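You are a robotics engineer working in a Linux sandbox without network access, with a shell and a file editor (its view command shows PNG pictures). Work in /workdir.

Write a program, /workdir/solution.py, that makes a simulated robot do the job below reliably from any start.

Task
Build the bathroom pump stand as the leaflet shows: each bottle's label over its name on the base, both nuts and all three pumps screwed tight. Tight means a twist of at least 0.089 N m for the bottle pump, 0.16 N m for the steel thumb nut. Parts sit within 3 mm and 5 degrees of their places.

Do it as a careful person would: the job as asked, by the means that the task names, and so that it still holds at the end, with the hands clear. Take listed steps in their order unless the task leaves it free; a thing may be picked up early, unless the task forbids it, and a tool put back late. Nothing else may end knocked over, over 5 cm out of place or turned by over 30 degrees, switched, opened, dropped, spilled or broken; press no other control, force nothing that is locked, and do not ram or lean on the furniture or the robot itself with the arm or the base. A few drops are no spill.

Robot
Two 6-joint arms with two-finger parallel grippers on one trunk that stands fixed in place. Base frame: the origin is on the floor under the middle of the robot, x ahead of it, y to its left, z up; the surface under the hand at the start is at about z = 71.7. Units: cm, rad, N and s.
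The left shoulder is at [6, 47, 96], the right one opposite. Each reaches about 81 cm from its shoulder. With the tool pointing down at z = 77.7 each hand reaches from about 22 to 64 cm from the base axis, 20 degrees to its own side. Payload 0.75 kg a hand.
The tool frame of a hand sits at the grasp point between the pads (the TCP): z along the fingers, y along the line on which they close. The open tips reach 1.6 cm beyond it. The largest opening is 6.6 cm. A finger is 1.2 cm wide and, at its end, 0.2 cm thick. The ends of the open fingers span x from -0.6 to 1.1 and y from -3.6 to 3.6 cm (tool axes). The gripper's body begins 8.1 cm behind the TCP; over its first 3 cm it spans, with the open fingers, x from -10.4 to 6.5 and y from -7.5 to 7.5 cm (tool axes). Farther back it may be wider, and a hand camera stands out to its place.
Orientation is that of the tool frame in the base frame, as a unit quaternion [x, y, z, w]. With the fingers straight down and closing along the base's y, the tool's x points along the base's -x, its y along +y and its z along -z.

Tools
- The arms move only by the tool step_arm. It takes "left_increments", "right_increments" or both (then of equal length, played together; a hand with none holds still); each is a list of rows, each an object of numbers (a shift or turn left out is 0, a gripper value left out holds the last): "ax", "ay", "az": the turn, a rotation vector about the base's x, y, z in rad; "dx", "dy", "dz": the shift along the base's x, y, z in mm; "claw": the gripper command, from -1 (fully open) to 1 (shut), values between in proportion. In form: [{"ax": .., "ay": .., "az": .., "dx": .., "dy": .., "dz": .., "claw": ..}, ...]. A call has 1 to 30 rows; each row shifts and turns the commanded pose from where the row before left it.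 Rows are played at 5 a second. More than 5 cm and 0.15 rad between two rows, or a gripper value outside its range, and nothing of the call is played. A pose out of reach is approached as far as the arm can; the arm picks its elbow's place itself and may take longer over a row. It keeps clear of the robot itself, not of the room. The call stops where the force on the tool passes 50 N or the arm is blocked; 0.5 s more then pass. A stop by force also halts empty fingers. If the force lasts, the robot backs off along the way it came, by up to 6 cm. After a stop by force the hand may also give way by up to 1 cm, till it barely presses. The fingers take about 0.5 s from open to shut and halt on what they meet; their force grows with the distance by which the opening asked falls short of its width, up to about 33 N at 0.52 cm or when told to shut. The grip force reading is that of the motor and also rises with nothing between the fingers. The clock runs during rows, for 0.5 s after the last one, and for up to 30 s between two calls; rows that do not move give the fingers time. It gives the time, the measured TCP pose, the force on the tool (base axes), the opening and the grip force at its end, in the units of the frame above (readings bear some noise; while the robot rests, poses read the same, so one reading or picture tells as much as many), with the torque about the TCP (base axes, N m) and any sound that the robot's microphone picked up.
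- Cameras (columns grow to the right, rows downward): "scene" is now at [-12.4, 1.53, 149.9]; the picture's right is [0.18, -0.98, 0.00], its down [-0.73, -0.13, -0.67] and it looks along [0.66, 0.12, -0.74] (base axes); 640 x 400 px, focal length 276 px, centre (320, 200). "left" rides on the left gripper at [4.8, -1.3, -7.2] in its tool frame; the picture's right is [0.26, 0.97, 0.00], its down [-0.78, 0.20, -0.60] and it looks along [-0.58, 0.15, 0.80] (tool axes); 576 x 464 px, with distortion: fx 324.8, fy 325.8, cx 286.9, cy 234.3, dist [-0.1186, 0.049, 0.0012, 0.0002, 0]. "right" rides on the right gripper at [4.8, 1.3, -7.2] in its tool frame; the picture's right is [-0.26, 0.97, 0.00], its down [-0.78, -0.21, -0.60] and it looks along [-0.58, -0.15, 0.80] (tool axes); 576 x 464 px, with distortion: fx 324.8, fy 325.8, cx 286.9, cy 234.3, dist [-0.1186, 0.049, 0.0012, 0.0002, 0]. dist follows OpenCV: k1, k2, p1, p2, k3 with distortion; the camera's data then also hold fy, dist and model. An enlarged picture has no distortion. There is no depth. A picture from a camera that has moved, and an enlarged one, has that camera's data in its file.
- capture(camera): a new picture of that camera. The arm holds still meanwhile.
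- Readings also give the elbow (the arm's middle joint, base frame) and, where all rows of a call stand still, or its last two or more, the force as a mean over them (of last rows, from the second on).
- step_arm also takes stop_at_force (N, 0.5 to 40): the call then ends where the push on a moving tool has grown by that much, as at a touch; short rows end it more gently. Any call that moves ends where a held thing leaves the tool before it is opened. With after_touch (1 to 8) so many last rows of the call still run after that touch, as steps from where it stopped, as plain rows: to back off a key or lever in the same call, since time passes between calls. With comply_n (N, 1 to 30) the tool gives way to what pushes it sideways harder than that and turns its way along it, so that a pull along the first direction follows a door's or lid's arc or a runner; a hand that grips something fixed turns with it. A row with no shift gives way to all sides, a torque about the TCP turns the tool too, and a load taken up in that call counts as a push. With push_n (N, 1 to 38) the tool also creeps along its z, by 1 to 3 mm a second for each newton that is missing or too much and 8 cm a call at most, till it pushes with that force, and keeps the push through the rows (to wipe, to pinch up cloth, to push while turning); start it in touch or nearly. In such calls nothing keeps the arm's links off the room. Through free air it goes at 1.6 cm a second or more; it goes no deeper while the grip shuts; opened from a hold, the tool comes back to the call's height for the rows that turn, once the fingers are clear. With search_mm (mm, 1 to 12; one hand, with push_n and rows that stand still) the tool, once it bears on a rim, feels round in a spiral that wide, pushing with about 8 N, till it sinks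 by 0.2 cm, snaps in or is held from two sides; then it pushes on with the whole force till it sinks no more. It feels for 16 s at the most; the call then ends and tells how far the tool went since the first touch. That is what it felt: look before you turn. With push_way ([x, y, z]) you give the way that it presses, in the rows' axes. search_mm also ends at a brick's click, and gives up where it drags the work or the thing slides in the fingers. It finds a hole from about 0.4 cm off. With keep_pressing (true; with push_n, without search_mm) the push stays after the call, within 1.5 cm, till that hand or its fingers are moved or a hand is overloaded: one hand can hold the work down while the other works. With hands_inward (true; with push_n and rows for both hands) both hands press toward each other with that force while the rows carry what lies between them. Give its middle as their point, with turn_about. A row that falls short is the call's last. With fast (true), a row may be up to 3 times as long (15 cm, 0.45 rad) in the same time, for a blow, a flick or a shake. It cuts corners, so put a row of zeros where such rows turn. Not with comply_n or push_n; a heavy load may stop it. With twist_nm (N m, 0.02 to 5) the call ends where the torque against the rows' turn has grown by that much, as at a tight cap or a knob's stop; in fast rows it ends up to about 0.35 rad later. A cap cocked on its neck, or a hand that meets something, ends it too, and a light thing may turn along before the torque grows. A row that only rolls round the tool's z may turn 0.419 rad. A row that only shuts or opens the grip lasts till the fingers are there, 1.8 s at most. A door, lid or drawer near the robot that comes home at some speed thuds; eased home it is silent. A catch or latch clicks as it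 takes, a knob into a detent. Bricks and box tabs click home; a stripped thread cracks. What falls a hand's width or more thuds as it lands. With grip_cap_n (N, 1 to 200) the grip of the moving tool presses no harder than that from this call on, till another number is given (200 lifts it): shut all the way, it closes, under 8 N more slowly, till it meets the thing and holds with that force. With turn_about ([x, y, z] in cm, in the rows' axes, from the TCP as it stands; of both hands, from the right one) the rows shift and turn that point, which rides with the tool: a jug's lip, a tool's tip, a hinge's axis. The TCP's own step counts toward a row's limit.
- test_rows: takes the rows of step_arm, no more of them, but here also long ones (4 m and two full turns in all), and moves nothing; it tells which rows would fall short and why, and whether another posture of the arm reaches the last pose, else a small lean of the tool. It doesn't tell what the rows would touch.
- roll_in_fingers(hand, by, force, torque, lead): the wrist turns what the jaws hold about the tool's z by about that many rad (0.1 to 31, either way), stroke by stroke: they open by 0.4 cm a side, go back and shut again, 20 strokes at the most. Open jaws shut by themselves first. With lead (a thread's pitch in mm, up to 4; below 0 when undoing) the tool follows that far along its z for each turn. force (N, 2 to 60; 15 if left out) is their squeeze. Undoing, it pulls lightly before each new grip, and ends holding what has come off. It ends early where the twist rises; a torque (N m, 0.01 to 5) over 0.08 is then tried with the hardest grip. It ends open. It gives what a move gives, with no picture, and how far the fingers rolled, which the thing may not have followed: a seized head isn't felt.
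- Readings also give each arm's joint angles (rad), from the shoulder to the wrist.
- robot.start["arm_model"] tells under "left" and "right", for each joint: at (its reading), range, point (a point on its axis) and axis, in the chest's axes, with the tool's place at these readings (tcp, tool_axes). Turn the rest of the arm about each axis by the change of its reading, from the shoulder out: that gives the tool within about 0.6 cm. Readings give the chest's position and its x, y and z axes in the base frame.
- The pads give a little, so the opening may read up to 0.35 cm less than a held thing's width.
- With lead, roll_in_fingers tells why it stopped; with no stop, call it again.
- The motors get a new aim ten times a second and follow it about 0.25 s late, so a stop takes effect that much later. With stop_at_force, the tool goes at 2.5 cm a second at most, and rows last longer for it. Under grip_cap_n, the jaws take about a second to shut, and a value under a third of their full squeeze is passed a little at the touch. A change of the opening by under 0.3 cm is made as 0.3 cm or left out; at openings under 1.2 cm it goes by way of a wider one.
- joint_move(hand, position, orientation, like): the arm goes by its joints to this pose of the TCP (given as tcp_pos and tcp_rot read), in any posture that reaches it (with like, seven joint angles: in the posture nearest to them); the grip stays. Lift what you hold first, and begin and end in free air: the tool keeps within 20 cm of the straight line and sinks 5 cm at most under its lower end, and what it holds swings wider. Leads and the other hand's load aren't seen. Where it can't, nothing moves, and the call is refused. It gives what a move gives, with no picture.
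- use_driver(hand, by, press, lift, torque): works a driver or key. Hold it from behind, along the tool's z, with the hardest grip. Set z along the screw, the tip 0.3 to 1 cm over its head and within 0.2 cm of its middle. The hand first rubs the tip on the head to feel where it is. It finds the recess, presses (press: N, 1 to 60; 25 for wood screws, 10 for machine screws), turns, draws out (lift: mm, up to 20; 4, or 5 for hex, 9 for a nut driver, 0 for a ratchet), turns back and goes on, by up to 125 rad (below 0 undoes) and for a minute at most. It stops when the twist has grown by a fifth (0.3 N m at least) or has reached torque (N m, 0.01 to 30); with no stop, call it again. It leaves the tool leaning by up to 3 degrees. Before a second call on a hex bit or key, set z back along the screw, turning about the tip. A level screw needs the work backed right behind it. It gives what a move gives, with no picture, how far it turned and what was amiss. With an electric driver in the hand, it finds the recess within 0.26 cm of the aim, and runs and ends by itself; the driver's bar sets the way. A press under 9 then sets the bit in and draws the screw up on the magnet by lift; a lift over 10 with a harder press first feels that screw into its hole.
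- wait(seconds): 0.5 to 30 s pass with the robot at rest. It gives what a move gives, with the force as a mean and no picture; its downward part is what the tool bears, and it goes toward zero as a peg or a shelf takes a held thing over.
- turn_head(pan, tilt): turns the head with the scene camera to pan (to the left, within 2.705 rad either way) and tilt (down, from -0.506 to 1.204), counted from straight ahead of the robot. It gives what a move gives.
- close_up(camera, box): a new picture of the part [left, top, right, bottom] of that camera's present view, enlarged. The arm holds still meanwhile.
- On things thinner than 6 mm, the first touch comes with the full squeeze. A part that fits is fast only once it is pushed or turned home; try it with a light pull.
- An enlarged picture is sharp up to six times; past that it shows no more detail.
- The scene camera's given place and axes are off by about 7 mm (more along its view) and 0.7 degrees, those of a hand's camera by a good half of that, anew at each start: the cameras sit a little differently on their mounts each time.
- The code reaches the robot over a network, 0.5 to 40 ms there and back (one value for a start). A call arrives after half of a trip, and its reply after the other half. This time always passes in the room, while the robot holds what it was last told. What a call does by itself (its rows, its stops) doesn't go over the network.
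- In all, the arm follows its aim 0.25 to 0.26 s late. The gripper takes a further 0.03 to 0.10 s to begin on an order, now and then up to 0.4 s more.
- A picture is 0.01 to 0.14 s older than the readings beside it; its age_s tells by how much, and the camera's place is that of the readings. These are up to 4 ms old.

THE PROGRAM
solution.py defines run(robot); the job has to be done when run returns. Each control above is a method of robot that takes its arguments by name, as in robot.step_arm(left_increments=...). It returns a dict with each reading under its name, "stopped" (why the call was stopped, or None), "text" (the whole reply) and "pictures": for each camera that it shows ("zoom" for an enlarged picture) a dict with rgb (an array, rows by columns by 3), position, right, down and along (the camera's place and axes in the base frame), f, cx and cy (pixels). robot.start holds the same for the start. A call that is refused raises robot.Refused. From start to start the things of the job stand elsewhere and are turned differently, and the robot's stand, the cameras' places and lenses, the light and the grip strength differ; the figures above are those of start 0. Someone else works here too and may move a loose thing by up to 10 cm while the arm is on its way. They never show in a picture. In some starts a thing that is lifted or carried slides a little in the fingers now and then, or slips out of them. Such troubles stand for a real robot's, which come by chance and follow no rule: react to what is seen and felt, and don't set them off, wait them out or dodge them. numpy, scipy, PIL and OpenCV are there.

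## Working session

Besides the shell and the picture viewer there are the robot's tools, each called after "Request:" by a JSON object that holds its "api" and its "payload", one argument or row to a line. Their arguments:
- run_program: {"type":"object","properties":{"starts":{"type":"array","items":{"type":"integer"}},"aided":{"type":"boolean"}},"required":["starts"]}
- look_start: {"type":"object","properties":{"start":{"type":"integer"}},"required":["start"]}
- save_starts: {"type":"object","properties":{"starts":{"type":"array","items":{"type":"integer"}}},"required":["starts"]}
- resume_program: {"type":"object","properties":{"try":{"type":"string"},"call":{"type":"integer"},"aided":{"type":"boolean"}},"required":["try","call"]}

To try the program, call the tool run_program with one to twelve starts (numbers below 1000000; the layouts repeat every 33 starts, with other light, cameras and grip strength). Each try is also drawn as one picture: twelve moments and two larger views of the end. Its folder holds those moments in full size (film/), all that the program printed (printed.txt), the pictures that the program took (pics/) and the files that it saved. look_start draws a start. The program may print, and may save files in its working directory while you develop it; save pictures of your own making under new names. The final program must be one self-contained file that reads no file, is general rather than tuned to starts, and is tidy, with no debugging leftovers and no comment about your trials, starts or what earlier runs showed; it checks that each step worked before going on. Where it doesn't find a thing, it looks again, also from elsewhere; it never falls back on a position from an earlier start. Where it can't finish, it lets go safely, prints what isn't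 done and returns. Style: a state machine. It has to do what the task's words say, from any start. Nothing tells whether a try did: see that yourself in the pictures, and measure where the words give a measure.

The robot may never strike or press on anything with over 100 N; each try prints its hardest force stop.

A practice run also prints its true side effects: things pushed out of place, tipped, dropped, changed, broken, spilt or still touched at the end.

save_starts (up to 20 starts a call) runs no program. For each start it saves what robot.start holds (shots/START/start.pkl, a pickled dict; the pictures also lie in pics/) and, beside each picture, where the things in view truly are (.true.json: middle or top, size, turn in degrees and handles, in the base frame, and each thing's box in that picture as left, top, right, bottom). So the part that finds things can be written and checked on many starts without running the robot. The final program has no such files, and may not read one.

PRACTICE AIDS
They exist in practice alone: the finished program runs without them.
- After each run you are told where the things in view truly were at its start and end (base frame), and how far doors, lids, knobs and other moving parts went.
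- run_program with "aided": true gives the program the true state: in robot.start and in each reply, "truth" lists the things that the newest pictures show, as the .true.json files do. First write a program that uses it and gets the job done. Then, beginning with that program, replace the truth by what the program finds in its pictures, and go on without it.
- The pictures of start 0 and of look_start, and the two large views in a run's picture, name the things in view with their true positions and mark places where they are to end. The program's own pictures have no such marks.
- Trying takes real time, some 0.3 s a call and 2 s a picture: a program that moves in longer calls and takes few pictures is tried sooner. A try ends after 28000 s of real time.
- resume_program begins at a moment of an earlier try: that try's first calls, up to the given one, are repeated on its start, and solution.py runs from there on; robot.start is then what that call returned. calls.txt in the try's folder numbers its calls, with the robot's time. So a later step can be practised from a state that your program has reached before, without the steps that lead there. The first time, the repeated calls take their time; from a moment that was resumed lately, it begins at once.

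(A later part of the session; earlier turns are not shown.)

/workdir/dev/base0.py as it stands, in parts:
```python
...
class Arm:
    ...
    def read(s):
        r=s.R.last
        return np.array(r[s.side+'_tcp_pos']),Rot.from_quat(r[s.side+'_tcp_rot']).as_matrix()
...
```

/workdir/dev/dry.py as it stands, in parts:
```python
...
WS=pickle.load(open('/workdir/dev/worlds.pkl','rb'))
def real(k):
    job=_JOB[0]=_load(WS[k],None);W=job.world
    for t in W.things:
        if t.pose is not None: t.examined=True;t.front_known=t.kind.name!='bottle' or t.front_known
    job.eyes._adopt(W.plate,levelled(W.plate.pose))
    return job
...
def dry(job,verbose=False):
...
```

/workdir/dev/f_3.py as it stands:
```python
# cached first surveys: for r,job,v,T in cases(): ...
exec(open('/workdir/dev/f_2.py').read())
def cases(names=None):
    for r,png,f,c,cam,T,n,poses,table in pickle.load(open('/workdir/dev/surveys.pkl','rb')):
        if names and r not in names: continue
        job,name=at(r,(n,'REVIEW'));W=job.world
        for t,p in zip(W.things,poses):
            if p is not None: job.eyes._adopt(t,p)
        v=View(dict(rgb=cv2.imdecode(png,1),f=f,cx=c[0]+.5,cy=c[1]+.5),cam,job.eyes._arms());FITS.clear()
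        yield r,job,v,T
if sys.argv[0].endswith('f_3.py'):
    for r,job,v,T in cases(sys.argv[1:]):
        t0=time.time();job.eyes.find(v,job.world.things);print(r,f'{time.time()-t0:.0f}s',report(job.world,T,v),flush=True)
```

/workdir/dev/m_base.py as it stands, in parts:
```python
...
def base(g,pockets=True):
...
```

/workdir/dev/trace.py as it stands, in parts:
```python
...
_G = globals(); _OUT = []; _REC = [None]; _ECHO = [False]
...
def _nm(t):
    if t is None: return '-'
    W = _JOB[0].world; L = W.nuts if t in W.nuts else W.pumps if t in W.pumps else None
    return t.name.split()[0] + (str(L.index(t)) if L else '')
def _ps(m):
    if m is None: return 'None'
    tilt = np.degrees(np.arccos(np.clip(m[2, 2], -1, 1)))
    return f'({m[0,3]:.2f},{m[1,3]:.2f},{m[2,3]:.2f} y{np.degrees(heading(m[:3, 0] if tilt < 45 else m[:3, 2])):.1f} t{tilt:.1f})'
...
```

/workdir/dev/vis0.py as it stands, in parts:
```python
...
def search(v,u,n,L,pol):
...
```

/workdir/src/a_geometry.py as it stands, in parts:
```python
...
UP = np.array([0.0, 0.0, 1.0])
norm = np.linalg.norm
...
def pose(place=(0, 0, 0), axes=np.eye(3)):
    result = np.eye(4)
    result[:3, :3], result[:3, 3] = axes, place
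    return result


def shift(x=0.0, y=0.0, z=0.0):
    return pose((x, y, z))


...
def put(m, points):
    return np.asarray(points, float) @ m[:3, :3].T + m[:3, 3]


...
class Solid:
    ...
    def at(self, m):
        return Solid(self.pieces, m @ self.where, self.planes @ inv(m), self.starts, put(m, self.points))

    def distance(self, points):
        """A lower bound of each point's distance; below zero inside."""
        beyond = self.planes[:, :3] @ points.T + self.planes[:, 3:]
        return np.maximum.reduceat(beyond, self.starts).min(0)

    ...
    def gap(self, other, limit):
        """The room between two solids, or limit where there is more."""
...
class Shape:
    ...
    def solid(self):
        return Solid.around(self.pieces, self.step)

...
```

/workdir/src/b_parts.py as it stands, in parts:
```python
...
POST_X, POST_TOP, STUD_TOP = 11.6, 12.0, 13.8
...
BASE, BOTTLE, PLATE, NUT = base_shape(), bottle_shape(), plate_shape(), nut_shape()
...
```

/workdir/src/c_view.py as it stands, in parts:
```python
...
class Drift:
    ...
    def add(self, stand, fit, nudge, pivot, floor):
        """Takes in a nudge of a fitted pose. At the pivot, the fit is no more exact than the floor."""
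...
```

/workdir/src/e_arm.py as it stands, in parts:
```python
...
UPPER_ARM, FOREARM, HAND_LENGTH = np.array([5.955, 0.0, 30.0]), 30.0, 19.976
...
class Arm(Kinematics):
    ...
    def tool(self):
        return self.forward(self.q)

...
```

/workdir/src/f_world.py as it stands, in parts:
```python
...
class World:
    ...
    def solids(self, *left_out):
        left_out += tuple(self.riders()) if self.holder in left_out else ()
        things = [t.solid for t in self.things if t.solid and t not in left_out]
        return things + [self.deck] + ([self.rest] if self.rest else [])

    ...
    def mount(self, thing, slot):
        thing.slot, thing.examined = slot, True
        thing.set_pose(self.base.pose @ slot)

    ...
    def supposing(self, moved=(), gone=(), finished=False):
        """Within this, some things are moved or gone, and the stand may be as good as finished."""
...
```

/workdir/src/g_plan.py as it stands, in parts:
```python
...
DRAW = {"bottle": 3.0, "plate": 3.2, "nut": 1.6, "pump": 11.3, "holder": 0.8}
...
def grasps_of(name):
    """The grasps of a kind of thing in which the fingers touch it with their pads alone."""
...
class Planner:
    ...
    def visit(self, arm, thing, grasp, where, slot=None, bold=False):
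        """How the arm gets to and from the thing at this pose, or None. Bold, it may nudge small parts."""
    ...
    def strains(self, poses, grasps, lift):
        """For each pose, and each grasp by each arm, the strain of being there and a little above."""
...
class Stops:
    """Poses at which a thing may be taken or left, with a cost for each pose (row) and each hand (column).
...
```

```bash
cd /workdir && cat > /tmp/d91.py <<'EOF'
exec(open('/workdir/dev/f_4.py').read()); _G['_dump']=lambda j:0; _ECHO[0]=False
job,name=at('48.91',(428,'CHOOSE'))
W,P=job.world,job.planner
for t in W.things: print(_nm(t),_ps(t.pose) if t.pose is not None else None,t.slot is not None)
thing=[t for t in W.nuts if t.slot is None][0]
grasps=grasps_of('nut')
slots,extra=W.slots(thing)
goal=Stops(P,thing,grasps,True,[W.base.pose@s for s in slots],extra,DRAW['nut']+1,slots)
n=len(grasps)
for k,arm in enumerate(P.arms):
    c=goal.costs[:,k*n:(k+1)*n]
    print(arm.side,'goal ok',np.isfinite(c).sum(),sorted({int(np.degrees(np.arccos(-grasps[j].tool[2,2]))+.5) for j in np.flatnonzero(np.isfinite(c).any(0))}))
spots,extra=W.spots(thing,thing.pose)
table=Stops(P,thing,grasps,True,spots,extra,3.0)
G={}
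for r,s in enumerate(spots):
    key=(int(s[0,3]),int(s[1,3]))
    if key in G: continue
    code=''
    for k,arm in enumerate(P.arms):
        c=table.costs[r,k*n:(k+1)*n]
        if not np.isfinite(c).any(): code+='.';continue
        ok=abs(key[1])<25 and any(P.visit(arm,thing,grasps[j],s,None,True) for j in c.argsort()[:60] if np.isfinite(c[j]))
        code+=('LR'[k] if ok else 'lr'[k])
    G[key]=code
ys=np.arange(-60,58,4)[::-1]
print('   '+' '.join(f'{y:3d}' for y in ys))
for x in np.arange(25,62,4)[::-1]: print(x,' '.join(' '+G.get((x,y),'  ') for y in ys))
B=W.bare.reshape(W.grid_shape)
for row in B[::-1]: print(''.join('#' if b else '.' for b in row[::-1]))
EOF
OMP_NUM_THREADS=1 python3 /tmp/d91.py
```

```text
leaflet (72.66,5.49,71.39 y-90.2 t0.4) False
holder (54.31,-25.30,71.25 y89.2 t0.1) False
base (37.89,7.03,71.14 y-133.5 t0.0) False
body (33.59,2.50,71.94 y-133.5 t0.0) True
conditioner (37.89,7.03,71.94 y-133.5 t0.0) True
shampoo (42.20,11.56,71.94 y-133.5 t0.0) True
plate (37.89,7.03,83.14 y-133.5 t0.0) True
nut0 (42.49,-41.16,71.11 y0.0 t0.1) False
nut1 (29.90,-1.38,83.64 y-155.4 t0.0) True
pump0 (48.95,-6.96,72.66 y177.7 t90.6) False
pump1 (63.21,-31.69,72.53 y-110.8 t89.8) False
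pump2 (57.60,-43.16,72.57 y-109.8 t89.6) False
left goal ok 2880 [0, 20, 40, 55]
right goal ok 120 [55]
    56  52  48  44  40  36  32  28  24  20  16  12   8   4   0  -4  -8 -12 -16 -20 -24 -28 -32 -36 -40 -44 -48 -52 -56 -60
61  l.  l.  l.  l.  l.  l.  l.                                                                                  .r  .r  .r
57  l.  l.  l.  l.  l.  l.  l.  l.                                                                                        
53  l.  l.  l.  l.  l.  l.  l.  l.                                                                              .r        
49  l.  l.  l.  l.  l.  l.  l.  l.  L.                  lR  lR                                          .r  .r  .r  .r  .r
45  l.  l.  l.  l.  l.  l.  l.  l.  L.                      lR              .R  .R  .R  .r  .r  .r  .r  .r  .r  .r  .r  .r
41  l.  l.  l.  l.  l.  l.  l.  l.  L.                          lR  lR  lR  .R  .R  .R  .r  .r  .r  .r  .r  .r  .r  .r  .r
37  l.  l.  l.  l.  l.  l.  l.  l.  L.  L.                          lR  lR  .R  .R  .R  .r  .r  .r  .r  .r  .r  .r  .r  .r
33  l.  l.  l.  l.  l.  l.  l.  l.  L.  L.  Lr                      lR  lR  lR  .R  .R  .r  .r  .r  .r  .r  .r  .r  .r  .r
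29  l.  l.  l.  l.  l.  l.  l.  l.  L.  L.  Lr  Lr                  lR  lR  lR  .R  .R  .r  .r  .r  .r  .r  .r  .r  .r  .r
25                                                                                                                        
###################........................#######################
####################.......................######################.
####################.......................######################.
####################.......................######################.
####################.......................#######################
####################.......................#######################
#####################......................#######################
#####################...................................##########
#####################...................................##########
##########################################..............##########
#########################.########.#######.##########...##########
#########################.########.#######.............###########
########################...........#######............##.#.#######
########################..########.#######............#########.##
#########################.################...........#############
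######################################.###...........#############
##########################..#########..###########################
##########################...#########.###########################
#########################.....####################################
##########################.....########################.##########
###########################.....##################################
############################.....#################################
#############################.....################################
##############################.....###############################
###############################.....##############################
################################....##############################
#################################..###############################
.#################################################################
..################################################################
....#############################################################.
..................................................................
```

View /workdir/runs/048_start91/film.png

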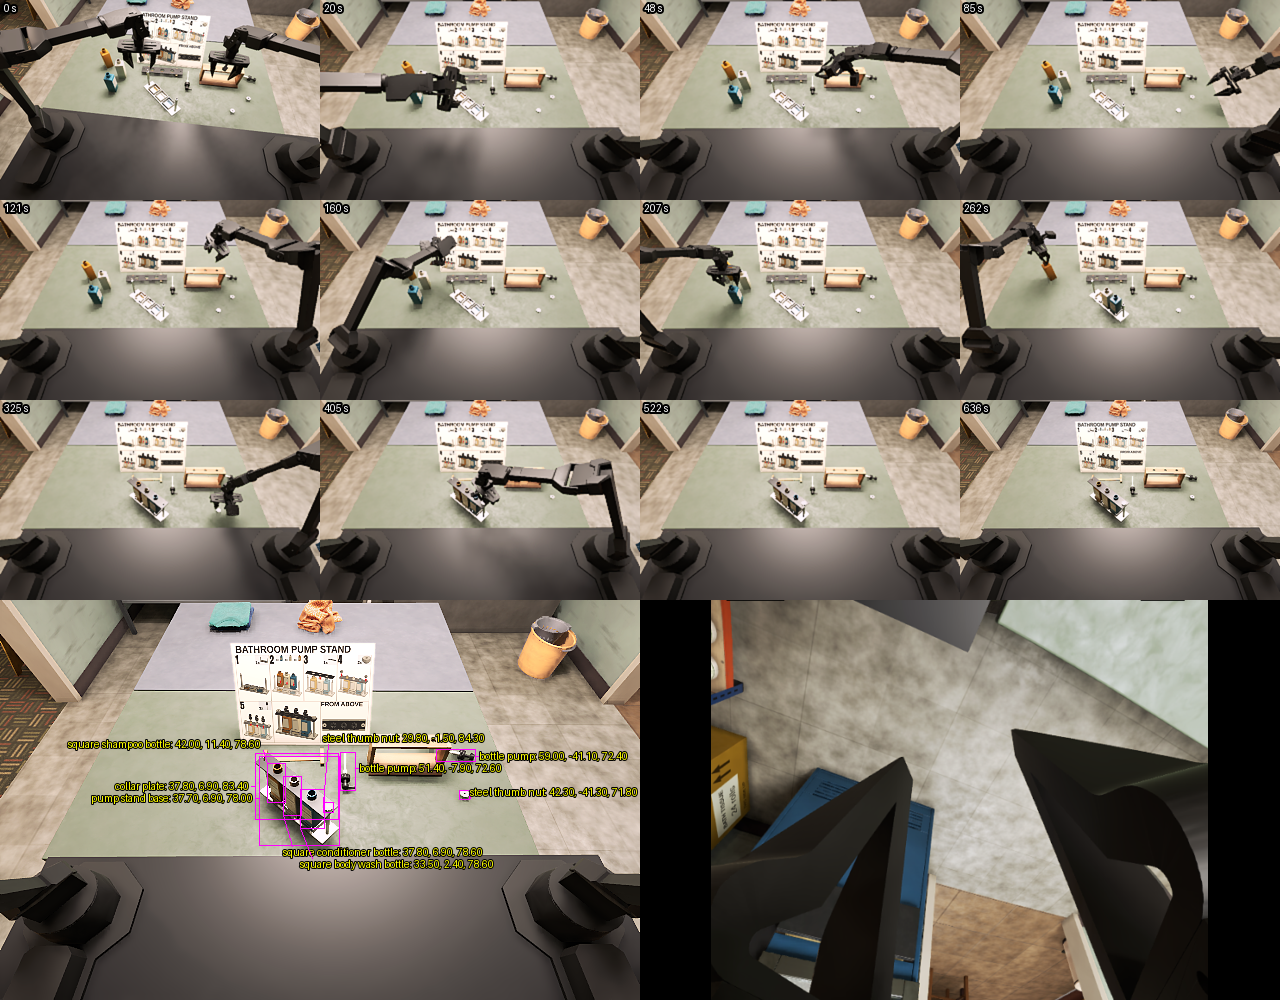

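```bash
cd /workdir && cat > /tmp/bp.py <<'EOF'
import sys
sys.argv=['x']
exec(open('/workdir/dev/dry.py').read())
def handover(job,thing):
    W,P=job.world,job.planner
    gone=W.bottles+[W.plate]
    for t in gone: W.bare|=t.solid.distance(W.grid+UP*(W.table+.3))<2.5
    with W.supposing([],gone,finished=True):
        grasps=[g for g in grasps_of(thing.kind.name) if g.mounts];n=len(grasps)
        spots,extra=W.spots(thing,thing.pose)
        spots=[s for s in spots if abs(s[1,3])<25]
        T=Stops(P,thing,grasps,False,spots,[0]*len(spots),3.0);ok=set()
        for r,s in enumerate(spots):
            key=(round(s[0,3]),round(s[1,3]))
            if r%4: continue
            good=True
            for k,arm in enumerate(P.arms):
                c=T.costs[r,k*n:(k+1)*n]
                good=good and any(P.visit(arm,thing,grasps[j],s) for j in c.argsort()[:80] if np.isfinite(c[j]))
            if good: ok.add(key)
    return len(ok)
for k in sorted(WS):
    job=real(k);W=job.world;B=W.base.pose
    skew=np.degrees(np.arcsin(B[0,0]*np.sign(B[1,0])))
    pts=[put(B,(x,0,z+HAND_LENGTH)) for x,z in ((-POST_X,15),(POST_X,15),(-6.25,17.5),(0,17.5),(6.25,17.5))]
    d=[min(norm(p-a.shoulder) for a in job.planner.arms) for p in pts]
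    nut=[t for t in W.nuts if t.solid][0]
    print(k,f'({B[0,3]:.0f},{B[1,3]:.0f}) skew {skew:.0f} deck {W.deck_gap:.1f} reach {max(d):.1f} handover {handover(job,nut)}',flush=True)
EOF
OMP_NUM_THREADS=1 timeout 550 python3 /tmp/bp.py
```

```text
0 (29,7) skew -6 deck 8.1 reach 53.6 handover 2
1 (28,16) skew 0 deck 8.2 reach 48.5 handover 5
2 (35,-0) skew -14 deck 12.2 reach 56.7 handover 2
3 (33,17) skew -21 deck 9.5 reach 52.9 handover 0
4 (34,8) skew 18 deck 10.1 reach 53.3 handover 2
5 (28,-3) skew -4 deck 7.0 reach 50.9 handover 14
6 (41,-4) skew -4 deck 20.9 reach 58.7 handover 14
7 (39,9) skew -16 deck 15.5 reach 58.7 handover 8
8 (44,18) skew 15 deck 21.3 reach 54.4 handover 17
9 (38,7) skew -11 deck 15.7 reach 58.0 handover 2
10 (32,15) skew 13 deck 9.6 reach 50.3 handover 7
11 (33,-3) skew -39 deck 5.6 reach 53.4 handover 0
12 (37,5) skew 6 deck 16.4 reach 56.8 handover 1
13 (33,4) skew 2 deck 12.5 reach 53.8 handover 1
14 (30,10) skew -5 deck 9.1 reach 53.2 handover 1
15 (29,14) skew -38 deck 2.0 reach 52.4 handover 11
16 (26,12) skew 25 deck 1.5 reach 48.9 handover 18
17 (42,9) skew -11 deck 19.7 reach 59.1 handover 13
18 (37,-9) skew 11 deck 15.2 reach 56.9 handover 6
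19 (35,21) skew 14 deck 12.3 reach 46.6 handover 9
20 (33,5) skew 1 deck 13.5 reach 55.4 handover 3
21 (41,5) skew -9 deck 19.2 reach 59.5 handover 13
22 (34,3) skew 6 deck 13.4 reach 53.9 handover 2
23 (37,-2) skew -15 deck 14.4 reach 56.3 handover 0
24 (36,10) skew -17 deck 12.9 reach 58.6 handover 5
25 (38,7) skew 44 deck 10.1 reach 53.7 handover 0
26 (30,-14) skew 12 deck 8.2 reach 53.3 handover 15
27 (45,6) skew -35 deck 18.7 reach 64.5 handover 15
28 (36,12) skew 9 deck 14.0 reach 55.1 handover 7
29 (34,-4) skew 7 deck 12.4 reach 54.8 handover 1
30 (39,-5) skew -7 deck 17.5 reach 57.9 handover 5
31 (43,-9) skew -1 deck 23.5 reach 59.5 handover 16
```

```bash
cd /workdir && cat > /tmp/bp2.py <<'EOF'
import sys
ks=list(map(int,sys.argv[1:]));sys.argv=['x']
exec(open('/workdir/dev/dry.py').read())
for k in ks:
    job=real(k);W,P=job.world,job.planner
    thing=[t for t in W.nuts if t.solid][0]
    for t in W.bottles+[W.plate]: W.mount(t,W.slots(t)[0][0])
    grasps=[g for g in grasps_of('nut') if g.mounts];n=len(grasps)
    xs,ys=np.arange(20,52,2),np.arange(-16,18,2)[::-1]
    print(k,_ps(W.base.pose));print('  '+''.join(f'{y:3d}' for y in ys))
    for x in xs[::-1]:
        line=''
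        for y in ys:
            s=shift(x,y,W.table)
            if min(NUT.solid.at(s).gap(o,2) for o in W.solids(thing))<1: line+='  #';continue
            C=P.strains([s],grasps,3.0)[0];code=''
            for a,arm in enumerate(P.arms):
                c=C[a*n:(a+1)*n]
                code+='.' if not np.isfinite(c).any() else 'LR'[a] if any(P.visit(arm,thing,grasps[j],s) for j in c.argsort() if np.isfinite(c[j])) else '-'
            line+=' '+code
        print(x,line,sep='',flush=True)
EOF
(OMP_NUM_THREADS=1 timeout 550 python3 /tmp/bp2.py 25 3 > /tmp/o1 &  OMP_NUM_THREADS=1 timeout 550 python3 /tmp/bp2.py 11 23 > /tmp/o2; wait); cat /tmp/o1 /tmp/o2; grep -n "^DECK\|^NUT\b\|^NUT =\|^BASE\|POCKET_" src/b_parts.py | head -20
```

```text
25 (37.94,7.18,71.12 y-133.9 t0.0)
   16 14 12 10  8  6  4  2  0 -2 -4 -6 -8-10-12-14-16
50  #  #  # -. -. -R -R -R LR -R -R  #  #  #  #  #  #
48  #  #  #  # -- -- -- -R -R LR  #  #  #  # .R  #  #
46  #  #  #  #  # -- -R -R -R -R -R  #  #  #  # .R .R
44  #  #  #  #  #  # -R -R -R -R -R  #  #  #  # .R .R
42  #  #  #  #  #  #  # -R -R -R -R -R -R -R -R .R .R
40  #  #  #  #  #  #  #  # -R -R -R -R -R -R -R .R .R
38 L.  #  #  #  #  #  #  #  # -R -R -R -R -R -R -R .R
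36 L. L-  #  #  #  #  #  #  #  # -R -R -R -R -R -R .R
34 L- L- L-  #  #  #  #  #  #  #  # -R -R -R -R -R -R
32 L- L- L- L-  #  #  #  #  #  #  #  # -R -R -R -R -R
30 L- L- L- L- L-  #  #  #  #  #  # -R -R -R -R -R -R
28 L- L- L- L- L- L-  #  #  #  #  # -R -R -R -R -R -R
26 L- L- L- L- L- L- L-  #  #  # -R -R -R -R -R LR -R
24 L- L- L- L- L- -- -- -- -- -- -R -R -R -R -R -R -R
22 L- L- L- L- L- -- -- -- -- -- -- -- -R -R -R -R -R
20 L- L- L- L- L- -- -- -- -- -- -- -- -R -R -R -R -R
3 (33.48,16.97,72.55 y-69.2 t0.0)
   16 14 12 10  8  6  4  2  0 -2 -4 -6 -8-10-12-14-16
50  #  #  #  #  #  #  #  #  #  #  #  # --  # .R .-  #
48 L.  #  # L. L- L- LR LR LR  #  #  #  #  #  # .R  #
46 L. L. L. L- L- LR L- -R -R  #  #  #  #  #  #  #  #
44 L. L. L- L- L- LR -R -R -R -R -R  #  #  #  #  #  #
42 L. L. L-  #  #  # -R -R -R -R -R LR LR  #  #  #  #
40 L.  #  #  #  #  #  # LR LR LR -R LR LR  #  #  #  #
38  #  #  #  #  #  #  # -R LR LR LR LR  #  #  #  #  #
36  #  #  #  #  #  #  #  # LR LR LR LR LR  #  #  #  #
34  #  #  #  #  #  #  #  # LR LR LR LR LR LR LR  #  #
32  #  #  #  #  #  # LR LR LR LR LR LR LR LR LR LR LR
30  #  #  # -- LR LR LR LR LR LR LR LR LR LR LR LR LR
28  # -- -- L- LR LR LR LR LR LR LR LR LR LR LR LR LR
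26 -- -- -- LR LR LR LR LR LR LR LR LR LR LR LR LR LR
24 -- -- -- -- -R -R LR LR LR LR LR LR LR LR LR LR -R
22 -- -- -- -- LR LR LR LR LR LR LR LR LR LR LR -R -R
20 -- -- -- -- LR LR LR LR LR LR LR LR LR LR -R -R -R
11 (32.71,-3.02,72.95 y128.9 t0.0)
   16 14 12 10  8  6  4  2  0 -2 -4 -6 -8-10-12-14-16
50 L. L.  # L.  #  #  #  #  #  #  #  # -R  #  #  # .R
48  #  #  #  #  #  #  #  #  #  #  #  # -R  #  #  #  #
46  #  #  #  #  #  #  #  # L- L- L- L- --  #  #  #  #
44 L.  #  #  #  # LR L- L- L- L- L- -- --  #  #  #  #
42 L.  #  #  #  # L- L- L- L- L- L-  #  #  #  #  #  #
40 L. L-  #  # L- L- L- L- L- L-  #  #  #  #  #  #  #
38 L. L- L- L- L- L- L- L- L-  #  #  #  #  #  #  #  #
36 L- L- L- L- L- L- L- L-  #  #  #  #  #  #  #  # -R
34 L- L- L- L- L- L-  #  #  #  #  #  #  #  #  # -R -R
32 L- L- L- L- L-  #  #  #  #  #  #  #  #  # -R -R -R
30 L- L- L- L-  #  #  #  #  #  #  #  #  # -R -R -R -R
28 L- L- L-  #  #  #  #  #  #  #  #  # -R -R -R -R -R
26 L- L- L-  #  #  #  #  #  #  # -- -R -R -R -R -R -R
24 L- L- L- --  #  #  #  #  # -- -- -- -R -R -R -R -R
22 L- L- L- L- --  #  #  # -- -- -- -- -- -R -R -R -R
20 L- L- L- -- -- --  # -- -- -- -- -- -- -R -R -R -R
23 (37.20,-2.14,72.01 y104.8 t0.0)
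   16 14 12 10  8  6  4  2  0 -2 -4 -6 -8-10-12-14-16
50 L.  #  #  #  #  # L- LR L- LR  #  #  # .R .R .- .-
48 L.  #  #  # L- L- L- L- LR L- L- -- -- .R .- .- .-
46 L. L. L. L- L- L- L- L- L- L- -- -- -- -- .-  # .-
44 L. L. L. L- L- L- L- L- -- -- -- --  #  #  #  # .-
42 L. L. L- L- L- L- L- L-  #  #  #  #  #  #  #  #  #
40 L. L- L- L-  #  #  #  #  #  #  #  #  #  #  #  #  #
38 L. L-  #  #  #  #  #  #  #  #  #  #  #  #  #  #  #
36 L- L-  #  #  #  #  #  #  #  #  #  #  #  #  #  #  #
34 L- L-  #  #  #  #  #  #  #  #  #  #  #  # -R -R -R
32 L- L-  #  #  #  #  #  #  #  #  # LR LR LR LR LR LR
30 L- L- L-  #  #  #  # -- -- -- -- -R -R -R -R LR LR
28 L- L- L- L- L- -- -- -- -- -- -R -R -R LR LR LR LR
26 L- L- L- L- L- -- -R -R -R -R -R LR LR LR LR LR LR
24 L- L- L- -- -- -- -- -- -- -- LR LR LR LR -R -R -R
22 L- L- L- -- -- -- -- LR LR LR LR LR LR -R -R -R -R
20 L- L- -- -- -- -- -- -- -- -R -R -R -R -R -R -R -R
7:POCKET_PITCH, POCKET_FLOOR, POCKET_RIM = 6.25, 0.62, 2.65
17:    shape.box((-12.8, -3.35, 0), (12.8, 3.35, POCKET_FLOOR))
18:    shape.frame(0, 0, POCKET_FLOOR, 12.79, 3.3, 30, 14, 1)
20:        shape.cylinder(x, 0, POCKET_FLOOR, POST_TOP, 0.59, 8)
26:    for x in (-POCKET_PITCH, 0, POCKET_PITCH):
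27:        shape.frame(x, 0, POCKET_RIM, 2.715, 2.715, 8, 8, 1)
28:        shape.frame(x, 0, POCKET_RIM, 2.51, 2.51, 6, 6, -1)
29:        shape.frame(x, 0, POCKET_FLOOR, 2.39, 2.39, 4, 4, 1)
31:            shape.box((x + s - 0.15, -2.69, POCKET_FLOOR), (x + s + 0.15, 2.69, POCKET_RIM - 0.1))
32:            shape.box((x - 2.69, s - 0.15, POCKET_FLOOR), (x + 2.69, s + 0.15, POCKET_RIM - 0.1))
64:    webs = (-14.1, -POCKET_PITCH, 0, POCKET_PITCH, 14.1)
72:    for x in (-POCKET_PITCH, 0, POCKET_PITCH):
147:BASE, BOTTLE, PLATE, NUT = base_shape(), bottle_shape(), plate_shape(), nut_shape()
173:DECK = Solid.around([box_corners((-25, -64, -36), (17.2, 64, -12.5))]
```

```bash
cd /workdir && grep -n "^class \|    def \|^def " src/h_eyes.py | awk '{printf "%s | ", $0} END {print ""}' | sed 's/    def //g' | cut -c1-2500; sed -n 1,75p src/h_eyes.py; python3 - <<'EOF'
import re
s=open('/workdir/src/h_eyes.py').read()
for n in ('see_stand','stand_stays','_fit_base'):
    m=re.search(r'    def %s\(.*?(?=\n    def |\Z)'%n,s,re.S);print(m.group(0))
EOF
grep -n "deck_gap\|POST_GRIP" src/*.py
```

```text
3:class Driver: | 8:__init__(self, rig, planner): | 12:pass_through(arm, tool, offsets): | 19:withdraw(self, arm): | 29:get_clear(self, arm): | 34:park(self, arm): | 38:travel(self, arm, q): | 44:_travel(self, arm, q): | 51:reach(self, arm, tool, way): | 73:def warmth(colours): | 79:def lettering(view, face, others): | 89:def pump_likeness(where, view, others): | 91:darkness(places, least): | 102:def nut_likeness(where, view, others): | 115:def fallen_nuts(shape, rests, charts, count): | 122:def merit(kind, fit, views, others): | 128:def spout_evidence(where, view, others): | 144:def spout_turn(where, views, others, trust=0.0): | 150:class Eyes: | 153:__init__(self, rig, world, driver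): | 159:turn_head(self, tilt): | 163:_enlarge(self, name, middle, share): | 169:_picture(self, name, camera, points, margin): | 176:_arms(self): | 181:hand(self, arm, points, margin=2.5): | 185:scene(self, points, margin=2.5): | 189:survey(self): | 201:look_at(self, points, distance, others, wish, arms=None, margin=2.5, room=3.0): | 210:_search(self, thing, rests, views, zone, count=8, demand=1.0): | 235:_is_new(self, thing, where, refuted=()): | 237:    count(places): | 246:refute(self, thing): | 251:_adopt(self, thing, where): | 266:find(self, view, things, zone=ZONE): | 285:_find_on_stand(self): | 299:review(self): | 324:explore(self, thing): | 345:_locate(self, thing, views): | 371:_read_label(self, bottle, views): | 390:examine(self, thing): | 395:    wish(toward, _): | 419:adjust(self, thing, views, spread, least=15): | 427:_track_stand(self, view): | 432:    fitted(guess): | 449:stand_stays(self, since): | 454:see_stand(self, arm, spot): | 478:_fit_mounted(self, thing, guess, views): | 503:see_mounted(self, arm, thing): | 508:misplaced(self): | 514:see_load(self, arm): | 523:    fitted(guess): | 541:_set_load(self, arm, where): | 545:_fit_swing(self, arm, view, error, spread): | 561:_fit_base(self, view, guess=None): | 572:first_survey(self): | 583:calibrate(self): | 591:    from_afar(): | 600:        wish(toward, joints): | 627:_correct_scene(self, fit, truth): | 636:_read_base(self, views): | 638:    tint(x, y): | 


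class Driver:
    """Moves the arms along planned ways, one at a time while the other is parked."""

    PADS, LEEWAY = shift(PAD_X / 2, 0, 1), np.array([0.04, 0.04, 0.11, 0.025, 0.025, 0.025])

    def __init__(self, rig, planner):
        self.rig, self.planner = rig, planner

    @staticmethod
    def pass_through(arm, tool, offsets):
        """Goes straight from one shift of this tool pose to the next."""
        corners, path = [arm.tool] + [pose(offset) @ tool for offset in offsets], []
        for a, b in zip(corners, corners[1:]):
            path += path[-1:] + arm.line(a, b, np.clip(norm(b[:3, 3] - a[:3, 3]) / 4, 0.6, 1.8))
        arm.follow(path)

    def withdraw(self, arm):
        """Draws the hand out to free air; where no way is known, lifts it with the joints that have play."""
        way = self.planner.escape(arm)
        if way:
            self.pass_through(arm, arm.tool, way)
        else:
            slope = arm.jacobian(arm.q) * np.c_[[1, 1, 1, 15, 15, 15]]
            stiffness = np.diag(np.where(arm.slack(arm.q)[:6] < 0.1, 1e4, 10))
            arm.follow(arm.sweep(arm.q, arm.q + 4 * np.linalg.solve(slope.T @ slope + stiffness, slope[2]), 1.0))

    def get_clear(self, arm):
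        obstacles = self.planner.world.solids(arm.load and arm.load.thing)
        if self.planner.room(arm, arm.q, arm.opening, obstacles, load=arm.load) < 0.6 * FREE:
            self.withdraw(arm)

    def park(self, arm):
        if np.abs(arm.q - PARK).max() > 0.2:
            self._travel(arm, PARK)

    def travel(self, arm, q):
        for other in self.rig.arms:
            if other is not arm:
                self.park(other)
        self._travel(arm, q)

    def _travel(self, arm, q):
        self.get_clear(arm)
        postures = q is not None and (self.planner.travel(arm, q) or self.planner.travel(arm, q, 1.8))
        if not postures:
            raise Mishap("the arm finds no free way")
        arm.glide(postures)

    def reach(self, arm, tool, way):
        """Leads the open hand in along its way, to this tool pose."""
        near = unit(way[0]) * min(2.5, norm(way[0]))
        if norm(way[0]) > 3.5:
            self.pass_through(arm, tool, [near])
        arm.steer(self.PADS, pose(near) @ tool @ self.PADS, self.LEEWAY * (1, 1, 3, 1, 1, 1), 0.18, 3)
        arm.follow(arm.line(arm.tool, pose(0.04 * near) @ tool, 0.7), free=False)
        short = norm(arm.tool[:3, 3] - tool[:3, 3])
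        arm.take_stock()
        if short > 0.6:
            arm.follow(arm.line(arm.tool, nudged(arm.tool, 0.6 / short * difference(tool, arm.tool)), 0.3), free=False)
            if norm(arm.tool[:3, 3] - tool[:3, 3]) > short - 0.2:
                raise Mishap("the fingers have met something")
        misses = (arm.steer(self.PADS, tool @ self.PADS, k * self.LEEWAY, k * 0.1, 4) for k in (1, 1.6))
        if all(norm(miss[:3]) > 0.27 for miss in misses):
            raise Mishap("the fingers don't get to their place")


# ---------------------------------------------------------------------------------------------
# Looking for things and at them
# ---------------------------------------------------------------------------------------------

def warmth(colours):
    """How much more red than blue these colours are."""
    colours = np.asarray(colours)
    def see_stand(self, arm, spot):
        """Finds where the stand is for this arm, above all at this spot; gives both cameras' views."""
        world, load = self.world, arm.load and arm.load.thing
        if load:
            world.move(load, arm.tool @ inv(arm.load.grasp.tool))
        if not (self.drift and self.drift.holds_for(arm)):
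            self.drift = Drift(arm)
        points = FINISHED_STAND.at(world.base.pose).points
        far, near = self.scene(np.vstack([points, load.solid.points]) if load else points, 0.5), self.hand(arm, points, 20)
        if not self._track_stand(far):
            raise Mishap("the stand isn't where it was")
        seen, (shape, members) = self.stand_seen, world.stand()
        fit = Fit(shape, nudged(seen, self.drift.nudge), [near], (0.15, 0.15, 0.05, 0.002, 0.002, 0.006), 0.45,
                  world.solids(*members), spot)
        if fit.count > 15 and fit.quality > 0.5:
            self.drift.add(seen, fit, difference(fit.pose, seen), spot, (0.04, 0.04, 0.08, 0.01, 0.01, 0.004))
        if load:
            fit = self._fit_swing(arm, far, seen @ inv(nudged(seen, self.drift.nudge)), (0.2, 0.2, 0.04))
            if fit:
                self.drift.add(seen, fit, difference(load.pose, fit.pose), spot, (0.05, 0.05, 0.08, 0.03, 0.03, 0.004))
        world.move(world.base, nudged(seen, self.drift.nudge))
        far.camera = world.base.pose @ inv(seen) @ far.camera
        return [near, far]

    def stand_stays(self, since):
        """Tells whether the scene camera still sees the stand at a pose in which it saw it before."""
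        found = self._track_stand(self.scene(FINISHED_STAND.at(self.world.base.pose).points, 0.5))
        return found and norm(difference(self.stand_seen, since) * (1, 1, 1, 0, 0, POST_X)) < 0.35

    def _fit_base(self, view, guess=None):
        """Fits the base, near a guess or anywhere, in a view whose camera may be centimetres off; or None."""
        zone, rests, starts = ZONE, self.world.base.kind.rests[0], []
        if guess is not None:
            zone, starts = (guess[:2, 3] - 9, guess[:2, 3] + 9), [guess]
            rests = turned(pose(axes=guess[:3, :3]) @ turn_z(-0.21), 0.45, 0.03)
        for _, where in candidates(BASE, rests, [Chart(view, zone, self.world.table)], 3):
            starts += [pose(nearer * unit(view.eye - where[:3, 3])) @ where for nearer in (0, -2.2, 2.2)]
        fits = [Fit(BASE, start, [view], (3, 3, 3, 0.15, 0.15, 0.15), 1.1) for start in starts]
        return max((fit for fit in fits if fit.quality > 0.5), key=lambda fit: fit.quality, default=None)

src/f_world.py:139:    def deck_gap(self):
src/i_job.py:30:POST_GRIP = THREADS["nut"]._replace(height=-0.7, width=1.18)
src/i_job.py:110:        if not world.mounted and world.deck_gap < 1.3 and self.tries[State.SHOVE] < 2:
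src/i_job.py:211:        found = self.planner.stroke(post, POST_GRIP, [0], 0)
src/i_job.py:215:        pull = along * min((2.3 - world.deck_gap) / max(along[0], 0.1), 6)
```

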